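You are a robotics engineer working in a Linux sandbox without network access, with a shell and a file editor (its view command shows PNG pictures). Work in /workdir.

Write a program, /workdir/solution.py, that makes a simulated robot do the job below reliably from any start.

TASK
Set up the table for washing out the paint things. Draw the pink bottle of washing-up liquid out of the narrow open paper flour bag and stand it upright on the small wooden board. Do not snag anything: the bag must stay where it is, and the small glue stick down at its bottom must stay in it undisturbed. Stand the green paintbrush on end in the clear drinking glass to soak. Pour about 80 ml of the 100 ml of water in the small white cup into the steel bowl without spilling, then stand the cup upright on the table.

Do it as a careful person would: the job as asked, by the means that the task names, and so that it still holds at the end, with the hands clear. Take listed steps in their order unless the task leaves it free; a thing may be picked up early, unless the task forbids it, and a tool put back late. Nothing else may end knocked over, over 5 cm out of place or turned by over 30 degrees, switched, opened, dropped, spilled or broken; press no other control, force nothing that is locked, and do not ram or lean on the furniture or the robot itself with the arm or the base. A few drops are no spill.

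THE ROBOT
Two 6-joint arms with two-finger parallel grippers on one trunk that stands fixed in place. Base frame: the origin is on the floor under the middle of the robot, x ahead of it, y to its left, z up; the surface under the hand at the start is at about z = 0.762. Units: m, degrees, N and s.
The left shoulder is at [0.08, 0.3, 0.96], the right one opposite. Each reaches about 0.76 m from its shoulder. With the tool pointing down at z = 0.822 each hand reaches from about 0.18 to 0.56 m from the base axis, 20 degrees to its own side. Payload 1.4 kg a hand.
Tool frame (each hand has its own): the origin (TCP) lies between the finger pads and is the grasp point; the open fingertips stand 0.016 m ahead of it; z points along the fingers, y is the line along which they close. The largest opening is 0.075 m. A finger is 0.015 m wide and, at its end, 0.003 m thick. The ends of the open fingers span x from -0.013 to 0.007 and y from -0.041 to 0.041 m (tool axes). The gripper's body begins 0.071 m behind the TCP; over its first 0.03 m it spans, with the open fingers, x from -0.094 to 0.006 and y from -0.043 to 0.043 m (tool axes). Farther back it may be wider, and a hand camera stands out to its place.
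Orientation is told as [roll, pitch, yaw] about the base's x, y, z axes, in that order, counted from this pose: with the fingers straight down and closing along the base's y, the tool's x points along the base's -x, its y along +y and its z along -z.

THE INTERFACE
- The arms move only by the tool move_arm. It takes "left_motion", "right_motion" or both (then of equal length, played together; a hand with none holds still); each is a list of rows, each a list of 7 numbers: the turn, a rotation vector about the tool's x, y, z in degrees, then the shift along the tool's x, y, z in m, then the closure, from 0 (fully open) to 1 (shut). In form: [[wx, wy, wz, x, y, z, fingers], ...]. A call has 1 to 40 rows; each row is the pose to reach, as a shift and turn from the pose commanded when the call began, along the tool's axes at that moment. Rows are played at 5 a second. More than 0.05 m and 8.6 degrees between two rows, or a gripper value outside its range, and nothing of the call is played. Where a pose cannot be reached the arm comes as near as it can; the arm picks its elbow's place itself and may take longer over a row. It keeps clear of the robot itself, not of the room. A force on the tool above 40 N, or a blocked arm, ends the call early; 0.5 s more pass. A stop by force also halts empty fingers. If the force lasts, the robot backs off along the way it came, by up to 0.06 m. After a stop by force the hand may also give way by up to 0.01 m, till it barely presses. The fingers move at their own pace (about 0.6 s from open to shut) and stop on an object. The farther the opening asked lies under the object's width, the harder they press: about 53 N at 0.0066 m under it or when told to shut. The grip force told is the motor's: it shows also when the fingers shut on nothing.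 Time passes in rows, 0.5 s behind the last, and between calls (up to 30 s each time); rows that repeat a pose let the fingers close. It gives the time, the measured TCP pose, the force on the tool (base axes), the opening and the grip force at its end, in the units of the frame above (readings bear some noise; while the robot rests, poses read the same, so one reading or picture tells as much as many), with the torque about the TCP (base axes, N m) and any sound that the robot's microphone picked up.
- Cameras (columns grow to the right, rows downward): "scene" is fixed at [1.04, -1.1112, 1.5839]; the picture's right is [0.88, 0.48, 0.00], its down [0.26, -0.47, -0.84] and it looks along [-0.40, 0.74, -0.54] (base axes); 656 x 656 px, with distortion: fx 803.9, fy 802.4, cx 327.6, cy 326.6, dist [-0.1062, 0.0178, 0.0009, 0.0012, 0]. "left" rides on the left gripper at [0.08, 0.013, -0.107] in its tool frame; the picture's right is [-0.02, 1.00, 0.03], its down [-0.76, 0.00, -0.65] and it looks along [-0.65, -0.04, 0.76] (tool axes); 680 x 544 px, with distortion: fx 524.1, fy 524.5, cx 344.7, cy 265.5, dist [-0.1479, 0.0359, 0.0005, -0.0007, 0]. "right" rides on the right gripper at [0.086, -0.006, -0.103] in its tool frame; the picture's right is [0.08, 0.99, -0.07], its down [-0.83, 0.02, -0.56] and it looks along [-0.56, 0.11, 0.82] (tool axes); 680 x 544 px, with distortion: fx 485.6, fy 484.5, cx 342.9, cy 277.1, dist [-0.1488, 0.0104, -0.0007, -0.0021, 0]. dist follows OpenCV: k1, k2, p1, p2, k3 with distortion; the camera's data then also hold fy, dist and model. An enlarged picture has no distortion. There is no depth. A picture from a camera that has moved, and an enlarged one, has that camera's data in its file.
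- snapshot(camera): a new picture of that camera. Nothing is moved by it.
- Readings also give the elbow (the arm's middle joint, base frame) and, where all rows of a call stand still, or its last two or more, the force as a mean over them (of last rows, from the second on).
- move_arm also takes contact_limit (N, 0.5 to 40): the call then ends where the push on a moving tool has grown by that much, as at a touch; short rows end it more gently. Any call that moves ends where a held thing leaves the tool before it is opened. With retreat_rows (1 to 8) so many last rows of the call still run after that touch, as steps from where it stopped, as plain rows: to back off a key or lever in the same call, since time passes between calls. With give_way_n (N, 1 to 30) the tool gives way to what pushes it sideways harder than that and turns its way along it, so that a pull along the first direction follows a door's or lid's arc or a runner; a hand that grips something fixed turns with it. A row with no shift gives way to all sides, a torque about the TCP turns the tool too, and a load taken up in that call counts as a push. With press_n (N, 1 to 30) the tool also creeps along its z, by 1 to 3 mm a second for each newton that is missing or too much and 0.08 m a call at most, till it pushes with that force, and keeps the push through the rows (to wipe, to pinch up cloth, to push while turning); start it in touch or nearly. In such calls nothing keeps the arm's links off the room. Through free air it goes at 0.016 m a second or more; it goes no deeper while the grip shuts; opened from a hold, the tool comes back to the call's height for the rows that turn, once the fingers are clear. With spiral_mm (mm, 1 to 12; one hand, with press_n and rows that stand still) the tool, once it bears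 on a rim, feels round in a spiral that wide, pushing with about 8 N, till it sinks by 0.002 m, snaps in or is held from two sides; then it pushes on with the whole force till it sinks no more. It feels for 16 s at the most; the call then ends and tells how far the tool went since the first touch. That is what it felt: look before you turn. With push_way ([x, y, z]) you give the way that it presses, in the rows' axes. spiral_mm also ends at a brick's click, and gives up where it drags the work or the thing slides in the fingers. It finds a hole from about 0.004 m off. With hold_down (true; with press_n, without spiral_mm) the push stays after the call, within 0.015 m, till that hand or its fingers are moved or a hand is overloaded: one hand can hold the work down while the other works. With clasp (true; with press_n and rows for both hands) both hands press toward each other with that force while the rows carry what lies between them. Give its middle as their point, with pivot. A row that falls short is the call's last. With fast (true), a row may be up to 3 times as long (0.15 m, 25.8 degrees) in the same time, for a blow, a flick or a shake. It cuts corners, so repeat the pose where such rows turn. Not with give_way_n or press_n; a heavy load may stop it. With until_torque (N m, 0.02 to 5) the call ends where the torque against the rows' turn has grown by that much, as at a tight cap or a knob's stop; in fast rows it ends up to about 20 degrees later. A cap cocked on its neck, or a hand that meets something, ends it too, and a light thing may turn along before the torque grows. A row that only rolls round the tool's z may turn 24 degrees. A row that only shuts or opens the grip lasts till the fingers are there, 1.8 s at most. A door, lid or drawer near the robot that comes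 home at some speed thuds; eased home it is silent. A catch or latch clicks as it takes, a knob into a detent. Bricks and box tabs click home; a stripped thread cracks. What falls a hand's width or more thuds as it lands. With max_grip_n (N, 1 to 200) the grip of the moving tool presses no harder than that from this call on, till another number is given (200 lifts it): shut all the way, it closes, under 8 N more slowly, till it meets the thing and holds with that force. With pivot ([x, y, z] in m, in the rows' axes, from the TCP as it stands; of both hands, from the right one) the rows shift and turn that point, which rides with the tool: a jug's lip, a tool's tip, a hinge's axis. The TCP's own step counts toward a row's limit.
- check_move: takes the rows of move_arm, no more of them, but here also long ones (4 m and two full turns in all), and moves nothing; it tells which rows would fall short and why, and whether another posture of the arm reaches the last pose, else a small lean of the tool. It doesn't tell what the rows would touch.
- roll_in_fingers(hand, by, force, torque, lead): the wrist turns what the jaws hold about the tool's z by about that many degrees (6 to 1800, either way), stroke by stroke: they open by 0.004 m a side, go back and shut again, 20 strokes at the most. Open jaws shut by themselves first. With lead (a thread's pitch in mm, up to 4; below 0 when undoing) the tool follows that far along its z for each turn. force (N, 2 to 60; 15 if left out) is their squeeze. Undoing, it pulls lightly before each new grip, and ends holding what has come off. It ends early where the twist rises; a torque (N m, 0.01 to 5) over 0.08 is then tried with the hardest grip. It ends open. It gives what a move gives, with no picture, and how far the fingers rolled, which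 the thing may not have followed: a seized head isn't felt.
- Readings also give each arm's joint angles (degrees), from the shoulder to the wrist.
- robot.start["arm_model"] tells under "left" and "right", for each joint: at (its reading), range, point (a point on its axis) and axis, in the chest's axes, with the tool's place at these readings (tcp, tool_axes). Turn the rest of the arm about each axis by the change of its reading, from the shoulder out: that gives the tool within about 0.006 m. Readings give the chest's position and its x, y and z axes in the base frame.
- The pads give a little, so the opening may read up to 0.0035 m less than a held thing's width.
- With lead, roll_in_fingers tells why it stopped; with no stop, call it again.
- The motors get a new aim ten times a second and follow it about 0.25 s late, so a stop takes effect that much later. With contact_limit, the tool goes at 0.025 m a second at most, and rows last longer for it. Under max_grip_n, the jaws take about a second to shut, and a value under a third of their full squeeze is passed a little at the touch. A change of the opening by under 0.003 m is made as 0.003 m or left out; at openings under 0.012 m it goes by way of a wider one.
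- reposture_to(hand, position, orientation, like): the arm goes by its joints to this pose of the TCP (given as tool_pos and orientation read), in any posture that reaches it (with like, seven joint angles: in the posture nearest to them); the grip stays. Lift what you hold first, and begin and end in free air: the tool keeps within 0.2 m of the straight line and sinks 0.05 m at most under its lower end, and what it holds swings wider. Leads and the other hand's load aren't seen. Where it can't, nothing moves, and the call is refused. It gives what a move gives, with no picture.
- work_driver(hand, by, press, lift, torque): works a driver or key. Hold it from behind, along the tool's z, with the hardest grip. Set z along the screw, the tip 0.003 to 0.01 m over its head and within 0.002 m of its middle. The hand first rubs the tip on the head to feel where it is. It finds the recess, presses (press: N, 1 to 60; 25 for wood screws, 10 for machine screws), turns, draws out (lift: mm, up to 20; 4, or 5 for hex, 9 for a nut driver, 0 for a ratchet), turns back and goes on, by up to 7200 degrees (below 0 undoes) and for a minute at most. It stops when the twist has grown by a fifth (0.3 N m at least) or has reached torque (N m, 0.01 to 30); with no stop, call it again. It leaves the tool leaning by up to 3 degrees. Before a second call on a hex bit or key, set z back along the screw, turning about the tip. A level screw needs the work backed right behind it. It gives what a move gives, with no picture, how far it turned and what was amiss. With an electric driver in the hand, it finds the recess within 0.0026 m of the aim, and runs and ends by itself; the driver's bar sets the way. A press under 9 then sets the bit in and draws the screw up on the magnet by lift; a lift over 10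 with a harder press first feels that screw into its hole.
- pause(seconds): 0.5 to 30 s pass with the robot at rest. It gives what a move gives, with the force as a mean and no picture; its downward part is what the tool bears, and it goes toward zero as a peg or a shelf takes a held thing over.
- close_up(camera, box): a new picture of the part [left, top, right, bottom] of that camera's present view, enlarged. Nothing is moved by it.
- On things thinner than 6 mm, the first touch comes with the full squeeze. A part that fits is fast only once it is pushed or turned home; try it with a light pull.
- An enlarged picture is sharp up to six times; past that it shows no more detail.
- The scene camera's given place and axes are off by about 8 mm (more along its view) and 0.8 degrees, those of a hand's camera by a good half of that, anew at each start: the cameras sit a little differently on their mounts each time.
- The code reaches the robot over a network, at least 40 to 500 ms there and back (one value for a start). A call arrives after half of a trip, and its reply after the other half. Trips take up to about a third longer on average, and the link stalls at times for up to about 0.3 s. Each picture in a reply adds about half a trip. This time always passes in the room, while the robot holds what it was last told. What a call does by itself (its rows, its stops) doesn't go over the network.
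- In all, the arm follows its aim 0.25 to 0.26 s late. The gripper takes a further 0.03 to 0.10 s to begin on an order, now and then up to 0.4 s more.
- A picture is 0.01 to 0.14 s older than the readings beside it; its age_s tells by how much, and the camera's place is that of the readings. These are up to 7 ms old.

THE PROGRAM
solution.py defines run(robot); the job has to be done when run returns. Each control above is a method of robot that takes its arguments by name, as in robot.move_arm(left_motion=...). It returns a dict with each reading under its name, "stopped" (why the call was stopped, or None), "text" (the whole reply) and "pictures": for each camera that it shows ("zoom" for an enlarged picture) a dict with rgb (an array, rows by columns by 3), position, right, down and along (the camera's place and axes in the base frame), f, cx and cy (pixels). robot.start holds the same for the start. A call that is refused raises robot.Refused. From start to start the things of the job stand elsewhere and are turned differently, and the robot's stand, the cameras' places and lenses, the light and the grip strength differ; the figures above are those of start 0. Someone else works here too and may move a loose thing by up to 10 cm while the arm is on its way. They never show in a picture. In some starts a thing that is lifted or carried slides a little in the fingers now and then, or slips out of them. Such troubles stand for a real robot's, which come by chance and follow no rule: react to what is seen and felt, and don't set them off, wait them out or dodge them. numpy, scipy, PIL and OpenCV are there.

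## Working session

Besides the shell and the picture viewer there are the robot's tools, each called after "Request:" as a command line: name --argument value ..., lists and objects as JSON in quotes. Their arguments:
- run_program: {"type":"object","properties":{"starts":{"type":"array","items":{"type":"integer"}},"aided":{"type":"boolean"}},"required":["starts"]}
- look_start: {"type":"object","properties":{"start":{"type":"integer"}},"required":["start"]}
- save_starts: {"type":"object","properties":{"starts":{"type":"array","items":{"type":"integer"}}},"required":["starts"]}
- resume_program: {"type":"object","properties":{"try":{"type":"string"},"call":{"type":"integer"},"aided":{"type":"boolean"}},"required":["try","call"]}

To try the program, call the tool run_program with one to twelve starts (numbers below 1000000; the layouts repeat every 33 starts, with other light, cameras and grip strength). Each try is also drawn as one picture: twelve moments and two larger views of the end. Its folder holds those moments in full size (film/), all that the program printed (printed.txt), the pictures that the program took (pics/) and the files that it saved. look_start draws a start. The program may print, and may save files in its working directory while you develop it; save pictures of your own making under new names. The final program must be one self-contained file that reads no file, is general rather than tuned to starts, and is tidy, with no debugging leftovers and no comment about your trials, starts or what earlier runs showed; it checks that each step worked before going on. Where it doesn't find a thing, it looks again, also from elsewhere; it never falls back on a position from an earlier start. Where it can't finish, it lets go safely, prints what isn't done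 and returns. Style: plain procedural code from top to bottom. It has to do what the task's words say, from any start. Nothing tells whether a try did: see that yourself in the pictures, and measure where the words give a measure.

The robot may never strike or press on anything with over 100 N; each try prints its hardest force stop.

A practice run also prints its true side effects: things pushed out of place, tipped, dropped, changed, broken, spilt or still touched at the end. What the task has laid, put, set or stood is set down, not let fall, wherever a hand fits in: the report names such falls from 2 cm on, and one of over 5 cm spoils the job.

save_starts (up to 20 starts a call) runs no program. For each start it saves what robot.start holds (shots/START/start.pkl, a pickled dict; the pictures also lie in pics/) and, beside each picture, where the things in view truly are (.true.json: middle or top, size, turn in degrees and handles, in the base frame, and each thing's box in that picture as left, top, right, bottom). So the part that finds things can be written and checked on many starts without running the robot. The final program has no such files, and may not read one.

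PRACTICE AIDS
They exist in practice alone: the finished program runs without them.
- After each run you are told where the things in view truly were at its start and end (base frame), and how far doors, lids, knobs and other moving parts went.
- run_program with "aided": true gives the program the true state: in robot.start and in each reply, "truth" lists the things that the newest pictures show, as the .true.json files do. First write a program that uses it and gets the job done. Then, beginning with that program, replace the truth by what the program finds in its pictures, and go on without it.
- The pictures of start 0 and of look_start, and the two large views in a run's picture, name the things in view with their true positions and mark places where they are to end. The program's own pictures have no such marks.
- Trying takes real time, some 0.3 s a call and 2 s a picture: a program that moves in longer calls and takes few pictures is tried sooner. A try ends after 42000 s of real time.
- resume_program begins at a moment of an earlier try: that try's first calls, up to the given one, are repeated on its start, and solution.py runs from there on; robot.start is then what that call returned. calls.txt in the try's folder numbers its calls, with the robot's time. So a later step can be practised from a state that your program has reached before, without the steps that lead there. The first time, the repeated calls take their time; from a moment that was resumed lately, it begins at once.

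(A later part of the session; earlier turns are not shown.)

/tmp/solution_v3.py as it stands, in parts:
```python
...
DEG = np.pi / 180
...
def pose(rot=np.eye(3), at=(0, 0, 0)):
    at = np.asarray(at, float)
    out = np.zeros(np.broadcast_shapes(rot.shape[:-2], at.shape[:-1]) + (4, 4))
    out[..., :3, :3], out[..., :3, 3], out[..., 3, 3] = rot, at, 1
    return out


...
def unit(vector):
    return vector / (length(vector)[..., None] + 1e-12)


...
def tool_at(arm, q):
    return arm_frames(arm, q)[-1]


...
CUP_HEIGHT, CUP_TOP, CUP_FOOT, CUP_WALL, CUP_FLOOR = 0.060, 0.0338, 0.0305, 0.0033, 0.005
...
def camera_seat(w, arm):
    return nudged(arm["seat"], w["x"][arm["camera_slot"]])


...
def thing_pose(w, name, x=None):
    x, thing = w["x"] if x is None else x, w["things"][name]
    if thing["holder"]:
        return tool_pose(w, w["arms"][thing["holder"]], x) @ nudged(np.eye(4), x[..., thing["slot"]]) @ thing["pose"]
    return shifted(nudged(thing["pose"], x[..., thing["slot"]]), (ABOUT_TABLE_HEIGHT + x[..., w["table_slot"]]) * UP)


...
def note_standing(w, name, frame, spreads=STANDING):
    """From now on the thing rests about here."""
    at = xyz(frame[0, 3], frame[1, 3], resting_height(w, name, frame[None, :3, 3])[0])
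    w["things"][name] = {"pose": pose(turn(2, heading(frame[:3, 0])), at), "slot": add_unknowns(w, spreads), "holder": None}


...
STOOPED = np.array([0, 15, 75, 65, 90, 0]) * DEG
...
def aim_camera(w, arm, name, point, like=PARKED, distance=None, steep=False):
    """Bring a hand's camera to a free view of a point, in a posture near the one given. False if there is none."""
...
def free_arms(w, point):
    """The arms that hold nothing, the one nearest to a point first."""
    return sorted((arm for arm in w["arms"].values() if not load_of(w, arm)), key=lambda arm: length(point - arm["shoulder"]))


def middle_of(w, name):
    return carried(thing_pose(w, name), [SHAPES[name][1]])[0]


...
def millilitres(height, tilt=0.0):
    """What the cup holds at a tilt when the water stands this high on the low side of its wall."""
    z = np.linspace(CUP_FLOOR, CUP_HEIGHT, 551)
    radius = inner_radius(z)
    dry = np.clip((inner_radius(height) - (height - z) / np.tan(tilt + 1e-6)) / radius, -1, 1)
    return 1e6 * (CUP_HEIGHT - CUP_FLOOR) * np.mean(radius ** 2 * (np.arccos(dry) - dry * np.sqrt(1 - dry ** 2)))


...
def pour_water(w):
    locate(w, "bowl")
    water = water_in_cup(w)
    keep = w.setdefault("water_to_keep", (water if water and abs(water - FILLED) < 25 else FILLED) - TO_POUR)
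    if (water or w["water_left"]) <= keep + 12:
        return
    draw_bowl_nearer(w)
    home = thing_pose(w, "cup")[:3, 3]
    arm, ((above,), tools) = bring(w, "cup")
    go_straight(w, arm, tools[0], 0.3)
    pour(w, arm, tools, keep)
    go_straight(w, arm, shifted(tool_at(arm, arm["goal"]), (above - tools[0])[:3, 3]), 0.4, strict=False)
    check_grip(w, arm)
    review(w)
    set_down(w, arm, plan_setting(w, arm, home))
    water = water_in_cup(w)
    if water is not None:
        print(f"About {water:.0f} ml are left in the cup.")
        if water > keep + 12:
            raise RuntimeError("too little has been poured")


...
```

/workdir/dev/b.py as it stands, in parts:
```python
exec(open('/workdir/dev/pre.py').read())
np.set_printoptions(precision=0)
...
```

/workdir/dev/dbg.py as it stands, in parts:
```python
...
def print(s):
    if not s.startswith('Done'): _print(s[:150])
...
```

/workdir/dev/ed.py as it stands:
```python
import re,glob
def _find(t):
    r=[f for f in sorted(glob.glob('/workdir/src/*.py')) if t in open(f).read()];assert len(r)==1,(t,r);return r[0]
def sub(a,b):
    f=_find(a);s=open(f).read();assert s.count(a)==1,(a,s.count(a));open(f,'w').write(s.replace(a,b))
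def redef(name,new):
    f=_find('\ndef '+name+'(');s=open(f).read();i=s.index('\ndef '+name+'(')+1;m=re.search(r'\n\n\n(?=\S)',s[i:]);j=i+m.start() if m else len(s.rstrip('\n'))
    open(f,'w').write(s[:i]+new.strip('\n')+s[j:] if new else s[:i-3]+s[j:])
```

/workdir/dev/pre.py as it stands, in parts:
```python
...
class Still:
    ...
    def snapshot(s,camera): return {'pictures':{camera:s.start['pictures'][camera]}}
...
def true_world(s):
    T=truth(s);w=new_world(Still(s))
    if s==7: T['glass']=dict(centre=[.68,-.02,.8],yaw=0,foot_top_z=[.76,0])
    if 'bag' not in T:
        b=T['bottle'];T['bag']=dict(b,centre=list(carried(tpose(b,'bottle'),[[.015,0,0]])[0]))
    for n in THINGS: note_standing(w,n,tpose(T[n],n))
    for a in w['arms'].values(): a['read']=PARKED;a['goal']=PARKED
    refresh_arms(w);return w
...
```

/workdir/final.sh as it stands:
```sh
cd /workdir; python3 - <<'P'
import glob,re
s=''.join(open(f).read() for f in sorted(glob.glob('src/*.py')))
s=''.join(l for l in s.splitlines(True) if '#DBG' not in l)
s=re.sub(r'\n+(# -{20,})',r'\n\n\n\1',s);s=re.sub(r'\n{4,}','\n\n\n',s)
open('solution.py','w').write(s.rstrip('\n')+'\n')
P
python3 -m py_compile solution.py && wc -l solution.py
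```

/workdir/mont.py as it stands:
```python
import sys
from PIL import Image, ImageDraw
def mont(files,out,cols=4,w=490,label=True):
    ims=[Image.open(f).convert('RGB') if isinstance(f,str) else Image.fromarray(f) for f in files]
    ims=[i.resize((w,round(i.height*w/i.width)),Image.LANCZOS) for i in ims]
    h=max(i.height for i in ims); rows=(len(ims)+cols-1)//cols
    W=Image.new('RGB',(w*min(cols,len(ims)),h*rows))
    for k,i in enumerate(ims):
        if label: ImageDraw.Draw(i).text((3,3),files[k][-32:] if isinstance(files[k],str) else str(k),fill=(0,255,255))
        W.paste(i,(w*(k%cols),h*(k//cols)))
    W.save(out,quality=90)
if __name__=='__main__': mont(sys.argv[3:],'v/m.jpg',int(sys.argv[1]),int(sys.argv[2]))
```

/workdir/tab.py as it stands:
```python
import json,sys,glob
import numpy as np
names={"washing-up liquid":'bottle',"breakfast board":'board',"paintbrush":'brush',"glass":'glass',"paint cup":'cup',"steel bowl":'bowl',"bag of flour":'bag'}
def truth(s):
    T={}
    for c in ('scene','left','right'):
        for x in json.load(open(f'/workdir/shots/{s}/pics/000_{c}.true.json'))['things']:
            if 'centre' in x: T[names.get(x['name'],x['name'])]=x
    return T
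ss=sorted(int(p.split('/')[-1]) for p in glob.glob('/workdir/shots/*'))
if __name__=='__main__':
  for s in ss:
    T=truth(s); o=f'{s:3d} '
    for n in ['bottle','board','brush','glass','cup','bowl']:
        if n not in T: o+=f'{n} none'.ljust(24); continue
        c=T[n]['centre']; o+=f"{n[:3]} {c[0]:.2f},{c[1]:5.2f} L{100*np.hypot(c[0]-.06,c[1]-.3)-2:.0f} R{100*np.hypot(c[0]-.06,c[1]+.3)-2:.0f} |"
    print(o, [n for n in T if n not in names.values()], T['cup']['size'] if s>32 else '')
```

View /workdir/v/m.jpg

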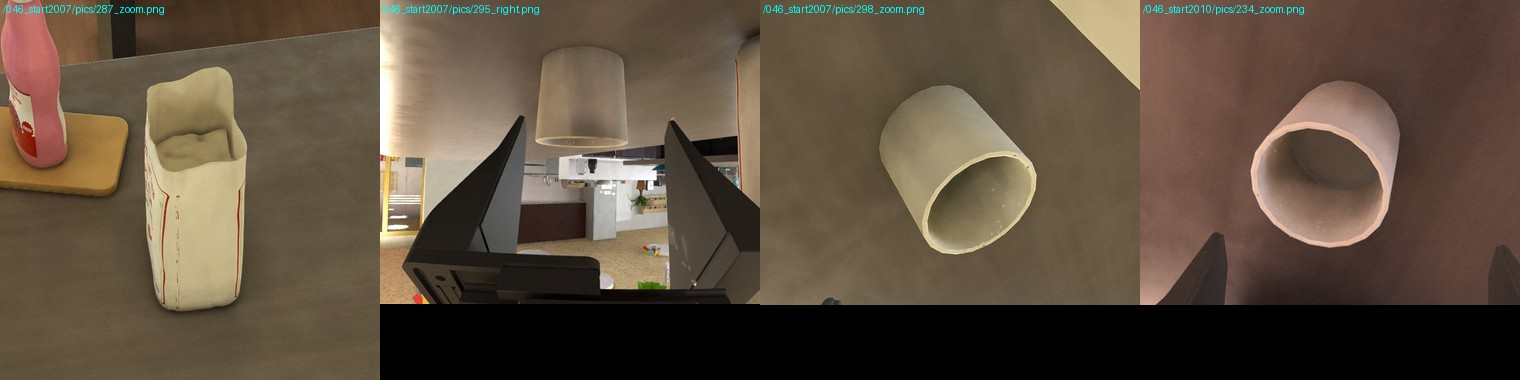

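```bash
cd /workdir; grep -n "pause" runs/046_start2007/calls.txt; sed -n '/^def aim_camera/,/^def [b-z]/p' solution.py | head -50; cat runs/046_start2007/pics/298_zoom.json | tr -d ' \n' | cut -c1-300; cat > solution.py <<'E'
def run(robot):
    for cam in ("scene", "right"):
        print([t for t in robot.snapshot(camera=cam).get("truth", []) if t["name"] == "paint cup"])
E
```

```text
246:246 413.2 s pause
def aim_camera(w, arm, name, point, like=PARKED, distance=None, steep=False):
    """Bring a hand's camera to a free view of a point, in a posture near the one given. False if there is none."""
    q = like + w["dice"].normal(size=(30000, 6)) * [40, 20, 25, 35, 25, 15] * DEG
    q = q[joint_room(arm, q) > 3 * DEG]
    eyes = tool_at(arm, q) @ camera_seat(w, arm)
    seen = carried(inverse(eyes), [point])[:, 0]
    aside = length(unit(seen) - unit(np.array([0, -0.22, 1.0])))
    cost = length((q - like) * [0.5, 1.5, 1, 0.5, 0.5, 0.5]) + 2 * aside
    rise = unit(eyes[:, :3, 3] - point)[:, 2]
    cost += 12 * abs(rise - 0.85) if steep else 4 * np.maximum(0.5 - rise, 0)
    cost += 5 * abs(length(seen) - distance) if distance else 0
    best = np.argsort(np.where(aside < 0.2, cost, np.inf))[:min((aside < 0.2).sum(), 150)]
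    if len(best) == 0:
        return False
    around = point + 0.6 * SHAPES[name][2] * arc(1.0, 0)[:-1:8]
    hidden = np.array([1 - in_the_open(w, arm["name"], eye, around, name).mean() for eye in eyes[best, :3, 3]])
    usable = (hidden < 0.4) & (clearance(w, arm, q[best], load=load_of(w, arm)) > 0.04)
    if usable.any():
        travel(w, arm, q[best[np.where(usable, cost[best] + 3 * hidden, np.inf).argmin()]])
    return usable.any()


def free_arms(w, point):
{"position":[0.368,-0.1061,1.0707],"right":[0.2286,0.8684,0.4402],"down":[0.5064,-0.4923,0.7081],"along":[0.8314,0.0611,-0.5522],"f":1369.5,"cx":384.7,"cy":706.8,"age_s":0.081}
```

Request:
resume_program --try "046_start2007" --call 246 --aided true

```text
start 2007: the program ran to its end; ended at 414 s after 2 calls; force stops 0; side effects: paint cup tipped; paint cup is still touched; picture: runs/047_start2007/film.png
truly, at the start (base frame, m): washing-up liquid middle [0.551, 0.098, 0.874], turned -89.0 degrees; breakfast board middle [0.406, 0.255, 0.765], turned 77.0 degrees; paintbrush middle [0.439, 0.032, 0.765], turned -61.0 degrees; glass top [0.35, -0.252, 0.768], turned 86.0 degrees; paint cup middle [0.687, 0.027, 0.789], turned 9.0 degrees; steel bowl middle [0.646, -0.312, 0.805], turned -161.0 degrees; glass middle [0.35, -0.252, 0.807], turned 86.0 degrees; bag of flour middle [0.551, 0.083, 0.853], turned -89.0 degrees
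truly, at the end (base frame, m): washing-up liquid middle [0.409, 0.256, 0.883], turned -74.0 degrees; breakfast board middle [0.406, 0.255, 0.765], turned 77.0 degrees; paintbrush middle [0.378, -0.263, 0.858], turned 159.0 degrees; glass top [0.35, -0.252, 0.768], turned 86.0 degrees; paint cup middle [0.658, -0.363, 0.876], turned 1.0 degrees; steel bowl middle [0.646, -0.312, 0.805], turned -161.0 degrees; glass middle [0.35, -0.252, 0.807], turned 86.0 degrees; bag of flour middle [0.551, 0.083, 0.853], turned -89.0 degrees
[{'name': 'paint cup', 'centre': [0.658, -0.363, 0.876], 'size': [0.068, 0.068, 0.06], 'yaw': 1.0, 'tilt': 67, 'foot_top_z': [0.825, 0.927]}]
[{'name': 'paint cup', 'centre': [0.658, -0.363, 0.876], 'size': [0.068, 0.068, 0.06], 'yaw': 1.0, 'tilt': 67, 'foot_top_z': [0.825, 0.927]}]
```

```bash
cd /workdir; cp /tmp/solution_v3.py solution.py; cat > /tmp/steep.py <<'E'
exec(open('/workdir/dev/pre.py').read())
print([ (t,round(millilitres(CUP_HEIGHT,t*DEG))) for t in range(62,71,2)])
import inspect
src=open('/workdir/solution.py').read();i=src.index('def aim_camera');code=src[i:src.index('\n\n\n',i)]
def travel(w,arm,q,pace=1): w['q']=q
for label,c in (('12',code),('30',code.replace('12 * abs(rise','30 * abs(rise'))):
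    exec(c);out=[]
    for s in range(33):
        w=true_world(s);note_standing(w,'bottle',thing_pose(w,'board'))
        if s==27: note_standing(w,'cup',pose(at=[.672,-.032,.759]))
        p=middle_of(w,'cup');r=[]
        for k in range(4):
            a=free_arms(w,p)[0]
            if aim_camera(w,a,'cup',p,STOOPED,.25,True): r.append(np.arcsin(unit((tool_at(a,w['q'])@camera_seat(w,a))[:3,3]-p)[2])/DEG)
        out.append(int(min(r)))
    print(label,out)
E
python3 /tmp/steep.py
```

```text
[(62, 26), (64, 23), (66, 20), (68, 17), (70, 14)]
12 [44, 46, 57, 56, 57, 37, 42, 57, 57, 46, 58, 56, 55, 40, 56, 57, 43, 37, 43, 58, 57, 43, 57, 47, 56, 58, 55, 45, 57, 55, 57, 41, 57]
30 [50, 46, 57, 57, 57, 37, 45, 57, 57, 49, 57, 57, 58, 41, 58, 57, 46, 38, 43, 58, 57, 45, 57, 49, 57, 57, 57, 46, 58, 56, 57, 45, 57]
```

```bash
cd /workdir; python3 - <<'E'
exec(open('/workdir/dev/ed.py').read())
sub('12 * abs(rise - 0.85)','25 * abs(rise - 0.85)')
sub('''    if water is not None:
        print(f"About {water:.0f} ml are left in the cup.")
''','''    if water is None:
        print(f"No water line shows; going by the cup's tilt, about {keep:.0f} ml are left in it.")
    else:
        print(f"About {water:.0f} ml are left in the cup.")
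''')
E
bash final.sh; cp solution.py /tmp/solution_v4.py; diff /tmp/solution_v3.py solution.py
```

```text
2107 solution.py
1150c1150
<     cost += 12 * abs(rise - 0.85) if steep else 4 * np.maximum(0.5 - rise, 0)
---
>     cost += 25 * abs(rise - 0.85) if steep else 4 * np.maximum(0.5 - rise, 0)
2061c2061,2063
<     if water is not None:
---
>     if water is None:
>         print(f"No water line shows; going by the cup's tilt, about {keep:.0f} ml are left in it.")
>     else:
```

Request:
run_program --starts '[3003,3006,3008,3010,3012,3014,3016,3020,3021,3026,3030,3032]'

```text
start 3003: the program ran to its end; ended at 447 s after 309 calls; force stops 0; side effects: none; picture: runs/048_start3003/film.png
truly, at the start (base frame, m): washing-up liquid middle [0.626, 0.025, 0.878], turned -85.0 degrees; breakfast board middle [0.724, 0.238, 0.768], turned -26.0 degrees; paintbrush middle [0.442, -0.113, 0.769], turned -154.0 degrees; glass top [0.419, -0.296, 0.771], turned 50.0 degrees; paint cup middle [0.652, -0.131, 0.792], turned -92.0 degrees; steel bowl middle [0.794, -0.268, 0.808], turned -100.0 degrees; glass middle [0.419, -0.296, 0.81], turned 50.0 degrees; bag of flour middle [0.628, 0.01, 0.856], turned -85.0 degrees
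truly, at the end (base frame, m): washing-up liquid middle [0.728, 0.237, 0.887], turned -65.0 degrees; breakfast board middle [0.724, 0.238, 0.768], turned -26.0 degrees; paintbrush middle [0.445, -0.285, 0.861], turned -153.0 degrees; glass top [0.419, -0.296, 0.771], turned 50.0 degrees; paint cup middle [0.651, -0.13, 0.792], turned -91.0 degrees; steel bowl middle [0.764, -0.272, 0.808], turned -98.0 degrees; wall table top [1.603, 0.216, 0.762], turned -81.0 degrees; glass middle [0.419, -0.296, 0.81], turned 50.0 degrees
Trouble: the brush can't be brought to its place in this grip.
About 19 ml are left in the cup.
Done: standing the bottle on the board.
Done: standing the brush in the glass.
Done: pouring the water into the bowl.

start 3006: the program ran to its end; ended at 304 s after 203 calls; force stops 0; side effects: none; picture: runs/048_start3006/film.png
truly, at the start (base frame, m): washing-up liquid middle [0.596, -0.433, 0.868], turned -137.0 degrees; breakfast board middle [0.62, -0.215, 0.759], turned -156.0 degrees; paintbrush middle [0.409, -0.376, 0.759], turned 84.0 degrees; glass top [0.546, -0.568, 0.762], turned -75.0 degrees; paint cup middle [0.13, -0.603, 0.783], turned 152.0 degrees; steel bowl middle [0.312, -0.786, 0.799], turned 126.0 degrees; glass middle [0.546, -0.568, 0.801], turned -75.0 degrees; bag of flour middle [0.585, -0.443, 0.847], turned -137.0 degrees
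truly, at the end (base frame, m): washing-up liquid middle [0.622, -0.215, 0.877], turned -116.0 degrees; breakfast board middle [0.62, -0.215, 0.759], turned -156.0 degrees; paintbrush middle [0.569, -0.586, 0.852], turned 143.0 degrees; glass top [0.546, -0.568, 0.762], turned -74.0 degrees; paint cup middle [0.129, -0.605, 0.783], turned -175.0 degrees; steel bowl middle [0.312, -0.786, 0.799], turned 126.0 degrees; bag of flour middle [0.585, -0.443, 0.847], turned -137.0 degrees
About 20 ml are left in the cup.
Done: standing the bottle on the board.
Done: standing the brush in the glass.
Done: pouring the water into the bowl.

start 3008: the program ran to its end; ended at 434 s after 273 calls; force stops 0; side effects: none; picture: runs/048_start3008/film.png
truly, at the start (base frame, m): washing-up liquid middle [0.695, 0.078, 0.873], turned -95.0 degrees; breakfast board middle [0.77, 0.28, 0.764], turned -96.0 degrees; paintbrush middle [0.535, -0.094, 0.764], turned 113.0 degrees; glass top [0.503, -0.233, 0.767], turned -102.0 degrees; paint cup middle [0.815, -0.176, 0.788], turned -142.0 degrees; steel bowl middle [0.685, -0.394, 0.804], turned -8.0 degrees; glass middle [0.503, -0.233, 0.806], turned -102.0 degrees; bag of flour middle [0.693, 0.063, 0.852], turned -95.0 degrees
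truly, at the end (base frame, m): washing-up liquid middle [0.773, 0.279, 0.882], turned -81.0 degrees; breakfast board middle [0.77, 0.28, 0.764], turned -96.0 degrees; paintbrush middle [0.515, -0.26, 0.857], turned 112.0 degrees; glass top [0.503, -0.233, 0.767], turned -103.0 degrees; paint cup middle [0.711, -0.171, 0.788], turned -174.0 degrees; steel bowl middle [0.685, -0.394, 0.804], turned -8.0 degrees; wall table top [1.476, -0.064, 0.758], turned -91.0 degrees; glass middle [0.503, -0.233, 0.806], turned -103.0 degrees
About 18 ml are left in the cup.
Done: standing the bottle on the board.
Done: standing the brush in the glass.
Done: pouring the water into the bowl.

start 3010: the program ran to its end; ended at 329 s after 220 calls; force stops 0; side effects: none; picture: runs/048_start3010/film.png
truly, at the start (base frame, m): washing-up liquid middle [0.604, 0.158, 0.873], turned -83.0 degrees; breakfast board middle [0.59, 0.369, 0.764], turned -72.0 degrees; paintbrush middle [0.423, -0.068, 0.764], turned -75.0 degrees; glass top [0.744, 0.013, 0.767], turned 8.0 degrees; paint cup middle [0.51, -0.279, 0.788], turned -87.0 degrees; steel bowl middle [0.721, -0.243, 0.804], turned 57.0 degrees; bag of flour middle [0.606, 0.143, 0.852], turned -83.0 degrees
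truly, at the end (base frame, m): washing-up liquid middle [0.594, 0.371, 0.883], turned -59.0 degrees; breakfast board middle [0.59, 0.369, 0.764], turned -72.0 degrees; paintbrush middle [0.772, -0.002, 0.867], turned 136.0 degrees; glass top [0.744, 0.013, 0.767], turned 8.0 degrees; paint cup middle [0.511, -0.277, 0.788], turned -106.0 degrees; steel bowl middle [0.721, -0.243, 0.804], turned 57.0 degrees; wall table top [1.424, 0.179, 0.758], turned -79.0 degrees; bag of flour middle [0.606, 0.143, 0.852], turned -83.0 degrees
About 19 ml are left in the cup.
Done: standing the bottle on the board.
Done: standing the brush in the glass.
Done: pouring the water into the bowl.

start 3012: the program ran to its end; ended at 560 s after 342 calls; force stops 0; side effects: none; picture: runs/048_start3012/film.png
truly, at the start (base frame, m): washing-up liquid middle [0.618, 0.275, 0.872], turned -87.0 degrees; breakfast board middle [0.615, 0.408, 0.763], turned -80.0 degrees; paintbrush middle [0.491, 0.113, 0.763], turned 29.0 degrees; glass top [0.396, -0.262, 0.766], turned 29.0 degrees; paint cup middle [0.654, 0.15, 0.787], turned -105.0 degrees; steel bowl middle [0.746, -0.103, 0.803], turned 37.0 degrees; glass middle [0.396, -0.262, 0.805], turned 29.0 degrees; bag of flour middle [0.619, 0.26, 0.851], turned -87.0 degrees
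truly, at the end (base frame, m): washing-up liquid middle [0.618, 0.41, 0.881], turned -74.0 degrees; breakfast board middle [0.615, 0.408, 0.763], turned -80.0 degrees; paintbrush middle [0.4, -0.235, 0.856], turned -98.0 degrees; glass top [0.396, -0.262, 0.766], turned 29.0 degrees; paint cup middle [0.604, 0.114, 0.787], turned -102.0 degrees; steel bowl middle [0.746, -0.103, 0.803], turned 37.0 degrees; wall table top [1.616, 0.106, 0.757], turned -84.0 degrees; glass middle [0.396, -0.262, 0.805], turned 29.0 degrees; bag of flour middle [0.619, 0.26, 0.851], turned -87.0 degrees
Trouble: the left arm was stopped (stopped in row 4 (left hand): the held thing left the tool; the commanded pose is now the measured one).
About 19 ml are left in the cup.
Done: standing the bottle on the board.
Done: standing the brush in the glass.
Done: pouring the water into the bowl.

start 3014: the program ran to its end; ended at 359 s after 214 calls; force stops 0; side effects: none; picture: runs/048_start3014/film.png
truly, at the start (base frame, m): washing-up liquid middle [0.608, 0.222, 0.875], turned -93.0 degrees; breakfast board middle [0.486, 0.351, 0.765], turned -10.0 degrees; paintbrush middle [0.436, 0.14, 0.766], turned -96.0 degrees; glass top [0.601, 0.059, 0.768], turned 21.0 degrees; paint cup middle [0.336, -0.277, 0.789], turned -96.0 degrees; steel bowl middle [0.697, -0.2, 0.805], turned -148.0 degrees; bag of flour middle [0.607, 0.207, 0.853], turned -93.0 degrees; glass middle [0.601, 0.059, 0.807], turned 21.0 degrees
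truly, at the end (base frame, m): washing-up liquid middle [0.489, 0.352, 0.884], turned -79.0 degrees; breakfast board middle [0.486, 0.351, 0.765], turned -10.0 degrees; paintbrush middle [0.629, 0.051, 0.859], turned 159.0 degrees; glass top [0.601, 0.059, 0.768], turned 21.0 degrees; paint cup middle [0.335, -0.276, 0.789], turned 143.0 degrees; steel bowl middle [0.697, -0.2, 0.805], turned -148.0 degrees; wall table top [1.588, 0.005, 0.759], turned -89.0 degrees; bag of flour middle [0.607, 0.207, 0.853], turned -93.0 degrees
About 18 ml are left in the cup.
Done: standing the bottle on the board.
Done: standing the brush in the glass.
Done: pouring the water into the bowl.

start 3016: the program ran to its end; ended at 405 s after 298 calls; force stops 0; side effects: none; picture: runs/048_start3016/film.png
truly, at the start (base frame, m): washing-up liquid middle [0.577, 0.167, 0.882], turned -44.0 degrees; breakfast board middle [0.452, 0.293, 0.772], turned 140.0 degrees; paintbrush middle [0.457, 0.035, 0.773], turned 89.0 degrees; glass top [0.762, 0.175, 0.775], turned -70.0 degrees; paint cup middle [0.789, -0.332, 0.796], turned 44.0 degrees; steel bowl middle [0.701, -0.078, 0.812], turned -49.0 degrees; bag of flour middle [0.587, 0.157, 0.86], turned -44.0 degrees; glass middle [0.762, 0.175, 0.814], turned -70.0 degrees
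truly, at the end (base frame, m): washing-up liquid middle [0.458, 0.294, 0.891], turned -29.0 degrees; breakfast board middle [0.452, 0.293, 0.772], turned 140.0 degrees; paintbrush middle [0.778, 0.152, 0.866], turned 126.0 degrees; glass top [0.762, 0.175, 0.775], turned -70.0 degrees; paint cup middle [0.754, -0.268, 0.796], turned 50.0 degrees; steel bowl middle [0.701, -0.078, 0.812], turned -49.0 degrees; bag of flour middle [0.587, 0.157, 0.86], turned -44.0 degrees
About 18 ml are left in the cup.
Done: standing the bottle on the board.
Done: standing the brush in the glass.
Done: pouring the water into the bowl.

start 3020: the program ran to its end; ended at 444 s after 302 calls; force stops 0; side effects: none; picture: runs/048_start3020/film.png
truly, at the start (base frame, m): washing-up liquid middle [0.647, 0.099, 0.869], turned -93.0 degrees; breakfast board middle [0.656, 0.336, 0.759], turned -165.0 degrees; paintbrush middle [0.438, -0.076, 0.76], turned -127.0 degrees; glass top [0.475, -0.41, 0.762], turned -17.0 degrees; paint cup middle [0.763, -0.006, 0.783], turned 94.0 degrees; steel bowl middle [0.754, -0.243, 0.799], turned -17.0 degrees; glass middle [0.475, -0.41, 0.801], turned -17.0 degrees; bag of flour middle [0.646, 0.084, 0.847], turned -93.0 degrees
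truly, at the end (base frame, m): washing-up liquid middle [0.659, 0.337, 0.878], turned -71.0 degrees; breakfast board middle [0.656, 0.336, 0.759], turned -165.0 degrees; paintbrush middle [0.497, -0.392, 0.854], turned -134.0 degrees; glass top [0.475, -0.41, 0.762], turned -17.0 degrees; paint cup middle [0.706, -0.047, 0.783], turned 106.0 degrees; steel bowl middle [0.754, -0.243, 0.799], turned -17.0 degrees; wall table top [1.564, -0.02, 0.753], turned -89.0 degrees; glass middle [0.475, -0.41, 0.801], turned -17.0 degrees
About 19 ml are left in the cup.
Done: standing the bottle on the board.
Done: standing the brush in the glass.
Done: pouring the water into the bowl.

start 3021: the program ran to its end; ended at 380 s after 261 calls; force stops 0; side effects: none; picture: runs/048_start3021/film.png
truly, at the start (base frame, m): washing-up liquid middle [0.766, 0.041, 0.884], turned -139.0 degrees; breakfast board middle [0.785, 0.269, 0.775], turned -77.0 degrees; paintbrush middle [0.6, 0.13, 0.775], turned -68.0 degrees; glass top [0.394, -0.062, 0.778], turned 107.0 degrees; paint cup middle [0.702, -0.176, 0.799], turned -18.0 degrees; steel bowl middle [0.477, -0.267, 0.815], turned 18.0 degrees; glass middle [0.394, -0.062, 0.817], turned 107.0 degrees; bag of flour middle [0.754, 0.031, 0.863], turned -139.0 degrees
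truly, at the end (base frame, m): washing-up liquid middle [0.797, 0.266, 0.893], turned -121.0 degrees; breakfast board middle [0.785, 0.269, 0.775], turned -77.0 degrees; paintbrush middle [0.384, -0.09, 0.868], turned 69.0 degrees; glass top [0.394, -0.062, 0.778], turned 107.0 degrees; paint cup middle [0.692, -0.177, 0.799], turned -3.0 degrees; steel bowl middle [0.477, -0.267, 0.815], turned 18.0 degrees; wall table top [1.324, -0.787, 0.769], turned -135.0 degrees; glass middle [0.394, -0.062, 0.817], turned 107.0 degrees
About 17 ml are left in the cup.
Done: standing the bottle on the board.
Done: standing the brush in the glass.
Done: pouring the water into the bowl.

start 3026: the program ran to its end; ended at 354 s after 212 calls; force stops 0; side effects: none; picture: runs/048_start3026/film.png
truly, at the start (base frame, m): washing-up liquid middle [0.609, -0.008, 0.872], turned -88.0 degrees; breakfast board middle [0.6, 0.129, 0.763], turned -71.0 degrees; paintbrush middle [0.496, -0.212, 0.763], turned 41.0 degrees; glass top [0.413, -0.422, 0.766], turned 74.0 degrees; paint cup middle [0.661, -0.183, 0.787], turned -55.0 degrees; steel bowl middle [0.669, -0.407, 0.803], turned 70.0 degrees; glass middle [0.413, -0.422, 0.805], turned 74.0 degrees; bag of flour middle [0.609, -0.023, 0.851], turned -88.0 degrees
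truly, at the end (base frame, m): washing-up liquid middle [0.601, 0.133, 0.881], turned -92.0 degrees; breakfast board middle [0.6, 0.129, 0.763], turned -71.0 degrees; paintbrush middle [0.417, -0.45, 0.856], turned 96.0 degrees; paint cup middle [0.662, -0.183, 0.787], turned -44.0 degrees; steel bowl middle [0.669, -0.407, 0.803], turned 70.0 degrees; wall table top [1.598, 0.06, 0.757], turned -85.0 degrees; glass middle [0.413, -0.422, 0.805], turned 74.0 degrees
About 19 ml are left in the cup.
Done: standing the bottle on the board.
Done: standing the brush in the glass.
Done: pouring the water into the bowl.

start 3030: the program ran to its end; ended at 526 s after 301 calls; force stops 0; side effects: none; picture: runs/048_start3030/film.png
truly, at the start (base frame, m): washing-up liquid middle [0.551, 0.098, 0.874], turned -89.0 degrees; breakfast board middle [0.406, 0.255, 0.765], turned 77.0 degrees; paintbrush middle [0.439, 0.032, 0.765], turned -61.0 degrees; glass top [0.35, -0.252, 0.768], turned 86.0 degrees; paint cup middle [0.687, 0.027, 0.789], turned 9.0 degrees; steel bowl middle [0.646, -0.312, 0.805], turned -161.0 degrees; glass middle [0.35, -0.252, 0.807], turned 86.0 degrees; bag of flour middle [0.551, 0.083, 0.853], turned -89.0 degrees
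truly, at the end (base frame, m): washing-up liquid middle [0.408, 0.256, 0.883], turned -61.0 degrees; breakfast board middle [0.406, 0.255, 0.765], turned 77.0 degrees; paintbrush middle [0.378, -0.263, 0.858], turned 155.0 degrees; glass top [0.35, -0.252, 0.768], turned 86.0 degrees; paint cup middle [0.663, -0.047, 0.789], turned 28.0 degrees; steel bowl middle [0.646, -0.312, 0.805], turned -161.0 degrees; wall table top [1.542, -0.013, 0.759], turned -85.0 degrees; glass middle [0.35, -0.252, 0.807], turned 86.0 degrees; bag of flour middle [0.551, 0.083, 0.853], turned -89.0 degrees
About 18 ml are left in the cup.
Done: standing the bottle on the board.
Done: standing the brush in the glass.
Done: pouring the water into the bowl.

start 3032: the program ran to its end; ended at 453 s after 301 calls; force stops 0; side effects: none; picture: runs/048_start3032/film.png
truly, at the start (base frame, m): washing-up liquid middle [0.635, 0.021, 0.884], turned -85.0 degrees; breakfast board middle [0.63, 0.195, 0.774], turned -84.0 degrees; paintbrush middle [0.452, -0.129, 0.775], turned 28.0 degrees; glass top [0.747, -0.056, 0.777], turned -61.0 degrees; paint cup middle [0.567, -0.435, 0.799], turned 19.0 degrees; steel bowl middle [0.831, -0.317, 0.815], turned 50.0 degrees; bag of flour middle [0.637, 0.006, 0.862], turned -85.0 degrees; glass middle [0.747, -0.056, 0.817], turned -61.0 degrees
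truly, at the end (base frame, m): washing-up liquid middle [0.633, 0.195, 0.893], turned -69.0 degrees; breakfast board middle [0.63, 0.195, 0.774], turned -84.0 degrees; paintbrush middle [0.76, -0.083, 0.87], turned 115.0 degrees; glass top [0.747, -0.056, 0.777], turned -61.0 degrees; paint cup middle [0.569, -0.434, 0.799], turned 42.0 degrees; steel bowl middle [0.799, -0.335, 0.815], turned 41.0 degrees; wall table top [1.636, -0.057, 0.768], turned -81.0 degrees
About 18 ml are left in the cup.
Done: standing the bottle on the board.
Done: standing the brush in the glass.
Done: pouring the water into the bowl.
```

```bash
cd /workdir && wc -l solution.py && md5sum solution.py /tmp/solution_v4.py runs/048_start*/solution.py 2>/dev/null; ls -d runs/048*; for d in runs/048_start*; do echo "== $d"; cat $d/printed.txt | tail -n 12; done; grep -n "open(\|truth\|imwrite\|pickle" solution.py
```

```text
2107 solution.py
8c75e747cf6a947e8fc6ed5ebc9ebed5  solution.py
8c75e747cf6a947e8fc6ed5ebc9ebed5  /tmp/solution_v4.py
8c75e747cf6a947e8fc6ed5ebc9ebed5  runs/048_start3003/solution.py
8c75e747cf6a947e8fc6ed5ebc9ebed5  runs/048_start3006/solution.py
8c75e747cf6a947e8fc6ed5ebc9ebed5  runs/048_start3008/solution.py
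8c75e747cf6a947e8fc6ed5ebc9ebed5  runs/048_start3010/solution.py
8c75e747cf6a947e8fc6ed5ebc9ebed5  runs/048_start3012/solution.py
8c75e747cf6a947e8fc6ed5ebc9ebed5  runs/048_start3014/solution.py
8c75e747cf6a947e8fc6ed5ebc9ebed5  runs/048_start3016/solution.py
8c75e747cf6a947e8fc6ed5ebc9ebed5  runs/048_start3020/solution.py
8c75e747cf6a947e8fc6ed5ebc9ebed5  runs/048_start3021/solution.py
8c75e747cf6a947e8fc6ed5ebc9ebed5  runs/048_start3026/solution.py
8c75e747cf6a947e8fc6ed5ebc9ebed5  runs/048_start3030/solution.py
8c75e747cf6a947e8fc6ed5ebc9ebed5  runs/048_start3032/solution.py
runs/048_start3003
runs/048_start3006
runs/048_start3008
runs/048_start3010
runs/048_start3012
runs/048_start3014
runs/048_start3016
runs/048_start3020
runs/048_start3021
runs/048_start3026
runs/048_start3030
runs/048_start3032
== runs/048_start3003
Trouble: the brush can't be brought to its place in this grip.
About 19 ml are left in the cup.
Done: standing the bottle on the board.
Done: standing the brush in the glass.
Done: pouring the water into the bowl.
== runs/048_start3006
About 20 ml are left in the cup.
Done: standing the bottle on the board.
Done: standing the brush in the glass.
Done: pouring the water into the bowl.
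== runs/048_start3008
About 18 ml are left in the cup.
Done: standing the bottle on the board.
Done: standing the brush in the glass.
Done: pouring the water into the bowl.
== runs/048_start3010
About 19 ml are left in the cup.
Done: standing the bottle on the board.
Done: standing the brush in the glass.
Done: pouring the water into the bowl.
== runs/048_start3012
Trouble: the left arm was stopped (stopped in row 4 (left hand): the held thing left the tool; the commanded pose is now the measured one).
About 19 ml are left in the cup.
Done: standing the bottle on the board.
Done: standing the brush in the glass.
Done: pouring the water into the bowl.
== runs/048_start3014
About 18 ml are left in the cup.
Done: standing the bottle on the board.
Done: standing the brush in the glass.
Done: pouring the water into the bowl.
== runs/048_start3016
About 18 ml are left in the cup.
Done: standing the bottle on the board.
Done: standing the brush in the glass.
Done: pouring the water into the bowl.
== runs/048_start3020
About 19 ml are left in the cup.
Done: standing the bottle on the board.
Done: standing the brush in the glass.
Done: pouring the water into the bowl.
== runs/048_start3021
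About 17 ml are left in the cup.
Done: standing the bottle on the board.
Done: standing the brush in the glass.
Done: pouring the water into the bowl.
== runs/048_start3026
About 19 ml are left in the cup.
Done: standing the bottle on the board.
Done: standing the brush in the glass.
Done: pouring the water into the bowl.
== runs/048_start3030
About 18 ml are left in the cup.
Done: standing the bottle on the board.
Done: standing the brush in the glass.
Done: pouring the water into the bowl.
== runs/048_start3032
About 18 ml are left in the cup.
Done: standing the bottle on the board.
Done: standing the brush in the glass.
Done: pouring the water into the bowl.
812:def in_the_open(w, camera, eye, points, name):
841:    free = in_the_open(w, camera, camera_now(w, camera)[:3, 3], points, name)
1156:    hidden = np.array([1 - in_the_open(w, arm["name"], eye, around, name).mean() for eye in eyes[best, :3, 3]])
```

```bash
cd /workdir && d=$(ls -d runs/048_start3012*) && ls $d && grep -n -i "left the\|leaves\|slip\|stopped\|thud" $d/calls.txt | head -20; wc -l $d/calls.txt
```

```text
calls.txt
film
film.png
pics
printed.txt
solution.py
342 runs/048_start3012/calls.txt
```

```bash
cd /workdir && cut -c1-170 runs/048_start3012/calls.txt | awk 'NR<=200' | grep -v "snapshot\|close_up\|check_move" | head -170; ls runs/048_start3012/film runs/048_start3012/pics | head -120
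```

```text
1 1.8 s move_arm
2 4.6 s move_arm
3 6.3 s move_arm
4 9.2 s move_arm
13 16.5 s move_arm
15 19.1 s move_arm
17 22.0 s move_arm
19 24.7 s move_arm
21 26.6 s move_arm
24 30.3 s move_arm
33 34.4 s move_arm
34 37.7 s move_arm
35 41.4 s move_arm
37 44.3 s move_arm
39 48.2 s move_arm
42 50.5 s move_arm
43 51.5 s move_arm
44 52.6 s move_arm
46 54.6 s move_arm
47 55.6 s move_arm
48 56.7 s move_arm
49 57.7 s move_arm
51 59.3 s move_arm
52 60.5 s move_arm
53 61.6 s move_arm
54 63.3 s move_arm
55 64.8 s move_arm
56 67.7 s move_arm
57 69.8 s move_arm
58 72.0 s pause
59 73.1 s move_arm
60 74.3 s move_arm
61 76.6 s move_arm
62 78.1 s move_arm
63 81.7 s move_arm
66 84.1 s move_arm
68 86.7 s move_arm
70 90.4 s move_arm
72 93.8 s move_arm
81 98.7 s move_arm
82 101.5 s move_arm
83 105.4 s move_arm
85 108.7 s move_arm
87 111.9 s move_arm
90 114.1 s move_arm
91 115.2 s move_arm
92 116.2 s move_arm
93 117.3 s move_arm
96 119.6 s move_arm
97 120.6 s move_arm
98 121.7 s move_arm
100 123.3 s move_arm
101 124.5 s move_arm
102 125.6 s move_arm
103 126.7 s move_arm
104 127.7 s move_arm
105 128.8 s move_arm
106 130.7 s move_arm
107 131.7 s move_arm
108 134.6 s move_arm
109 136.1 s move_arm
110 137.2 s move_arm
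111 138.2 s move_arm
112 139.3 s move_arm
113 141.0 s move_arm
114 143.2 s move_arm
115 145.5 s move_arm
116 147.8 s move_arm
117 149.0 s move_arm
118 151.2 s move_arm
122 158.8 s move_arm
123 159.8 s move_arm
124 160.9 s move_arm
125 164.1 s move_arm
128 165.7 s move_arm
129 167.4 s move_arm
130 168.5 s move_arm
131 169.6 s move_arm
132 170.6 s move_arm
133 172.7 s move_arm
134 175.6 s move_arm
135 177.1 s move_arm
136 178.2 s move_arm
137 180.7 s move_arm
138 184.2 s move_arm
139 186.2 s move_arm
142 188.6 s move_arm
143 191.7 s move_arm
148 198.0 s move_arm
150 201.7 s move_arm
153 204.1 s move_arm
155 206.2 s move_arm
156 207.2 s move_arm
157 208.3 s move_arm
159 209.9 s move_arm
160 211.5 s move_arm
162 213.5 s move_arm
163 215.8 s move_arm
164 216.8 s move_arm
165 217.9 s move_arm
166 219.4 s move_arm
167 221.1 s move_arm
172 230.1 s move_arm
176 232.1 s move_arm
177 235.6 s move_arm
178 239.6 s move_arm
179 240.9 s move_arm
180 242.4 s move_arm
181 246.2 s move_arm
182 251.7 s move_arm
184 254.0 s move_arm
188 257.1 s move_arm
191 260.9 s move_arm
197 265.8 s move_arm
198 299.6 s move_arm
200 302.4 s move_arm
runs/048_start3012/film:
00_0s.png
01_22s.png
02_56s.png
03_78s.png
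04_102s.png
05_145s.png
06_178s.png
07_236s.png
08_316s.png
09_397s.png
10_520s.png
11_560s.png

runs/048_start3012/pics:
000_left.json
000_left.png
000_right.json
000_right.png
000_scene.json
000_scene.png
006_scene.json
006_scene.png
007_zoom.json
007_zoom.png
008_zoom.json
008_zoom.png
009_zoom.json
009_zoom.png
010_zoom.json
010_zoom.png
011_zoom.json
011_zoom.png
012_zoom.json
012_zoom.png
013_zoom.json
013_zoom.png
016_left.json
016_left.png
018_left.json
018_left.png
021_right.json
021_right.png
023_right.json
023_right.png
025_left.json
025_left.png
026_zoom.json
026_zoom.png
029_right.json
029_right.png
030_zoom.json
030_zoom.png
031_zoom.json
031_zoom.png
032_scene.json
032_scene.png
033_zoom.json
033_zoom.png
034_zoom.json
034_zoom.png
035_zoom.json
035_zoom.png
036_zoom.json
036_zoom.png
041_left.json
041_left.png
044_left.json
044_left.png
046_left.json
046_left.png
047_zoom.json
047_zoom.png
052_zoom.json
052_zoom.png
058_zoom.json
058_zoom.png
076_scene.json
076_scene.png
077_zoom.json
077_zoom.png
079_left.json
079_left.png
081_left.json
081_left.png
084_right.json
084_right.png
086_right.json
086_right.png
087_zoom.json
087_zoom.png
088_zoom.json
088_zoom.png
089_scene.json
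089_scene.png
090_zoom.json
090_zoom.png
091_zoom.json
091_zoom.png
092_zoom.json
092_zoom.png
093_zoom.json
093_zoom.png
098_left.json
098_left.png
101_left.json
101_left.png
103_left.json
103_left.png
104_zoom.json
104_zoom.png
110_left.json
110_left.png
111_zoom.json
111_zoom.png
116_zoom.json
116_zoom.png
139_left.json
139_left.png
140_scene.json
```

View /workdir/runs/048_start3012/film.png

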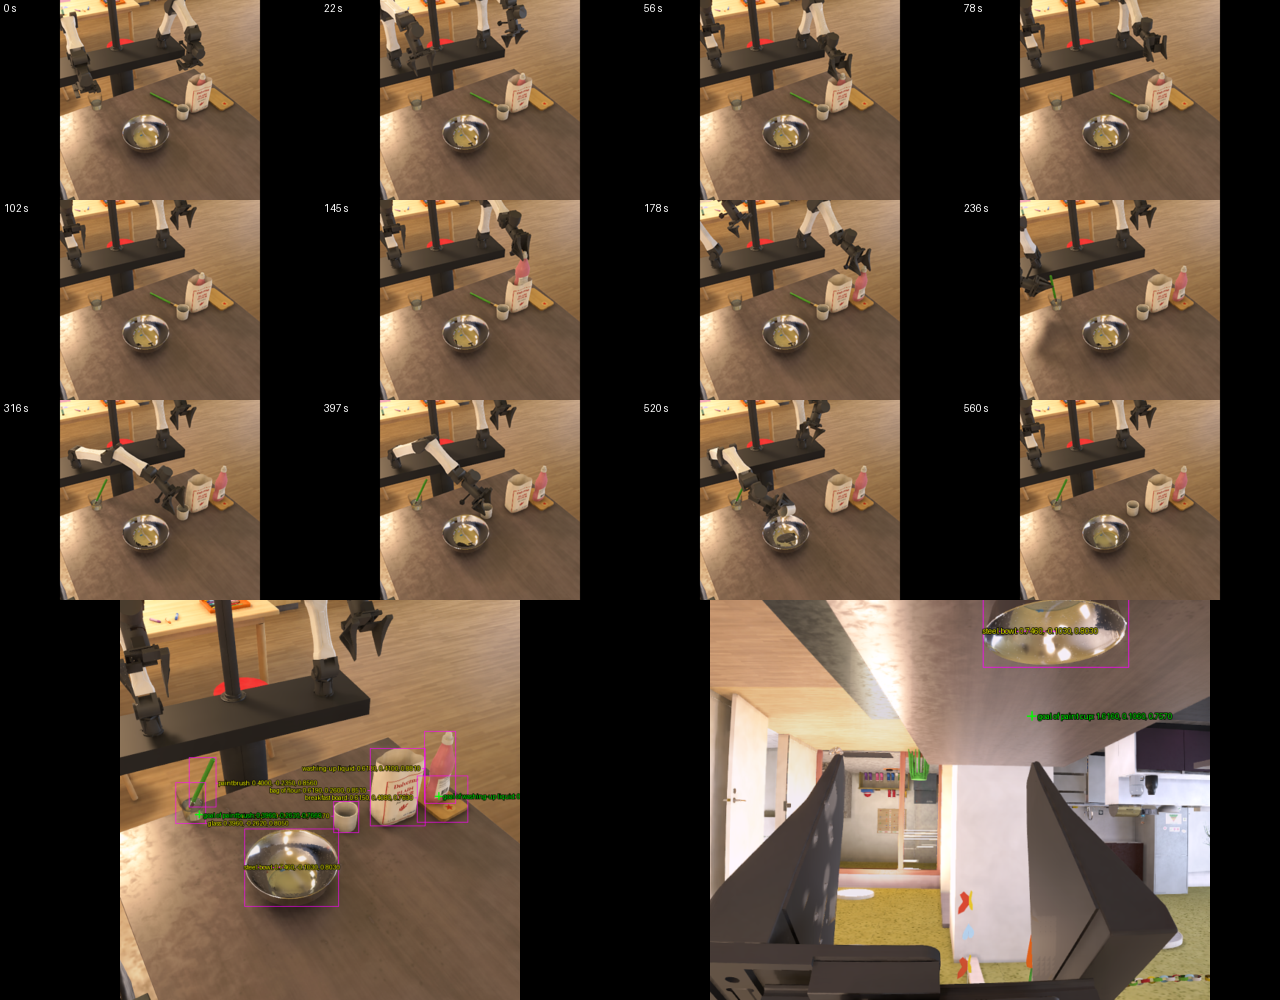

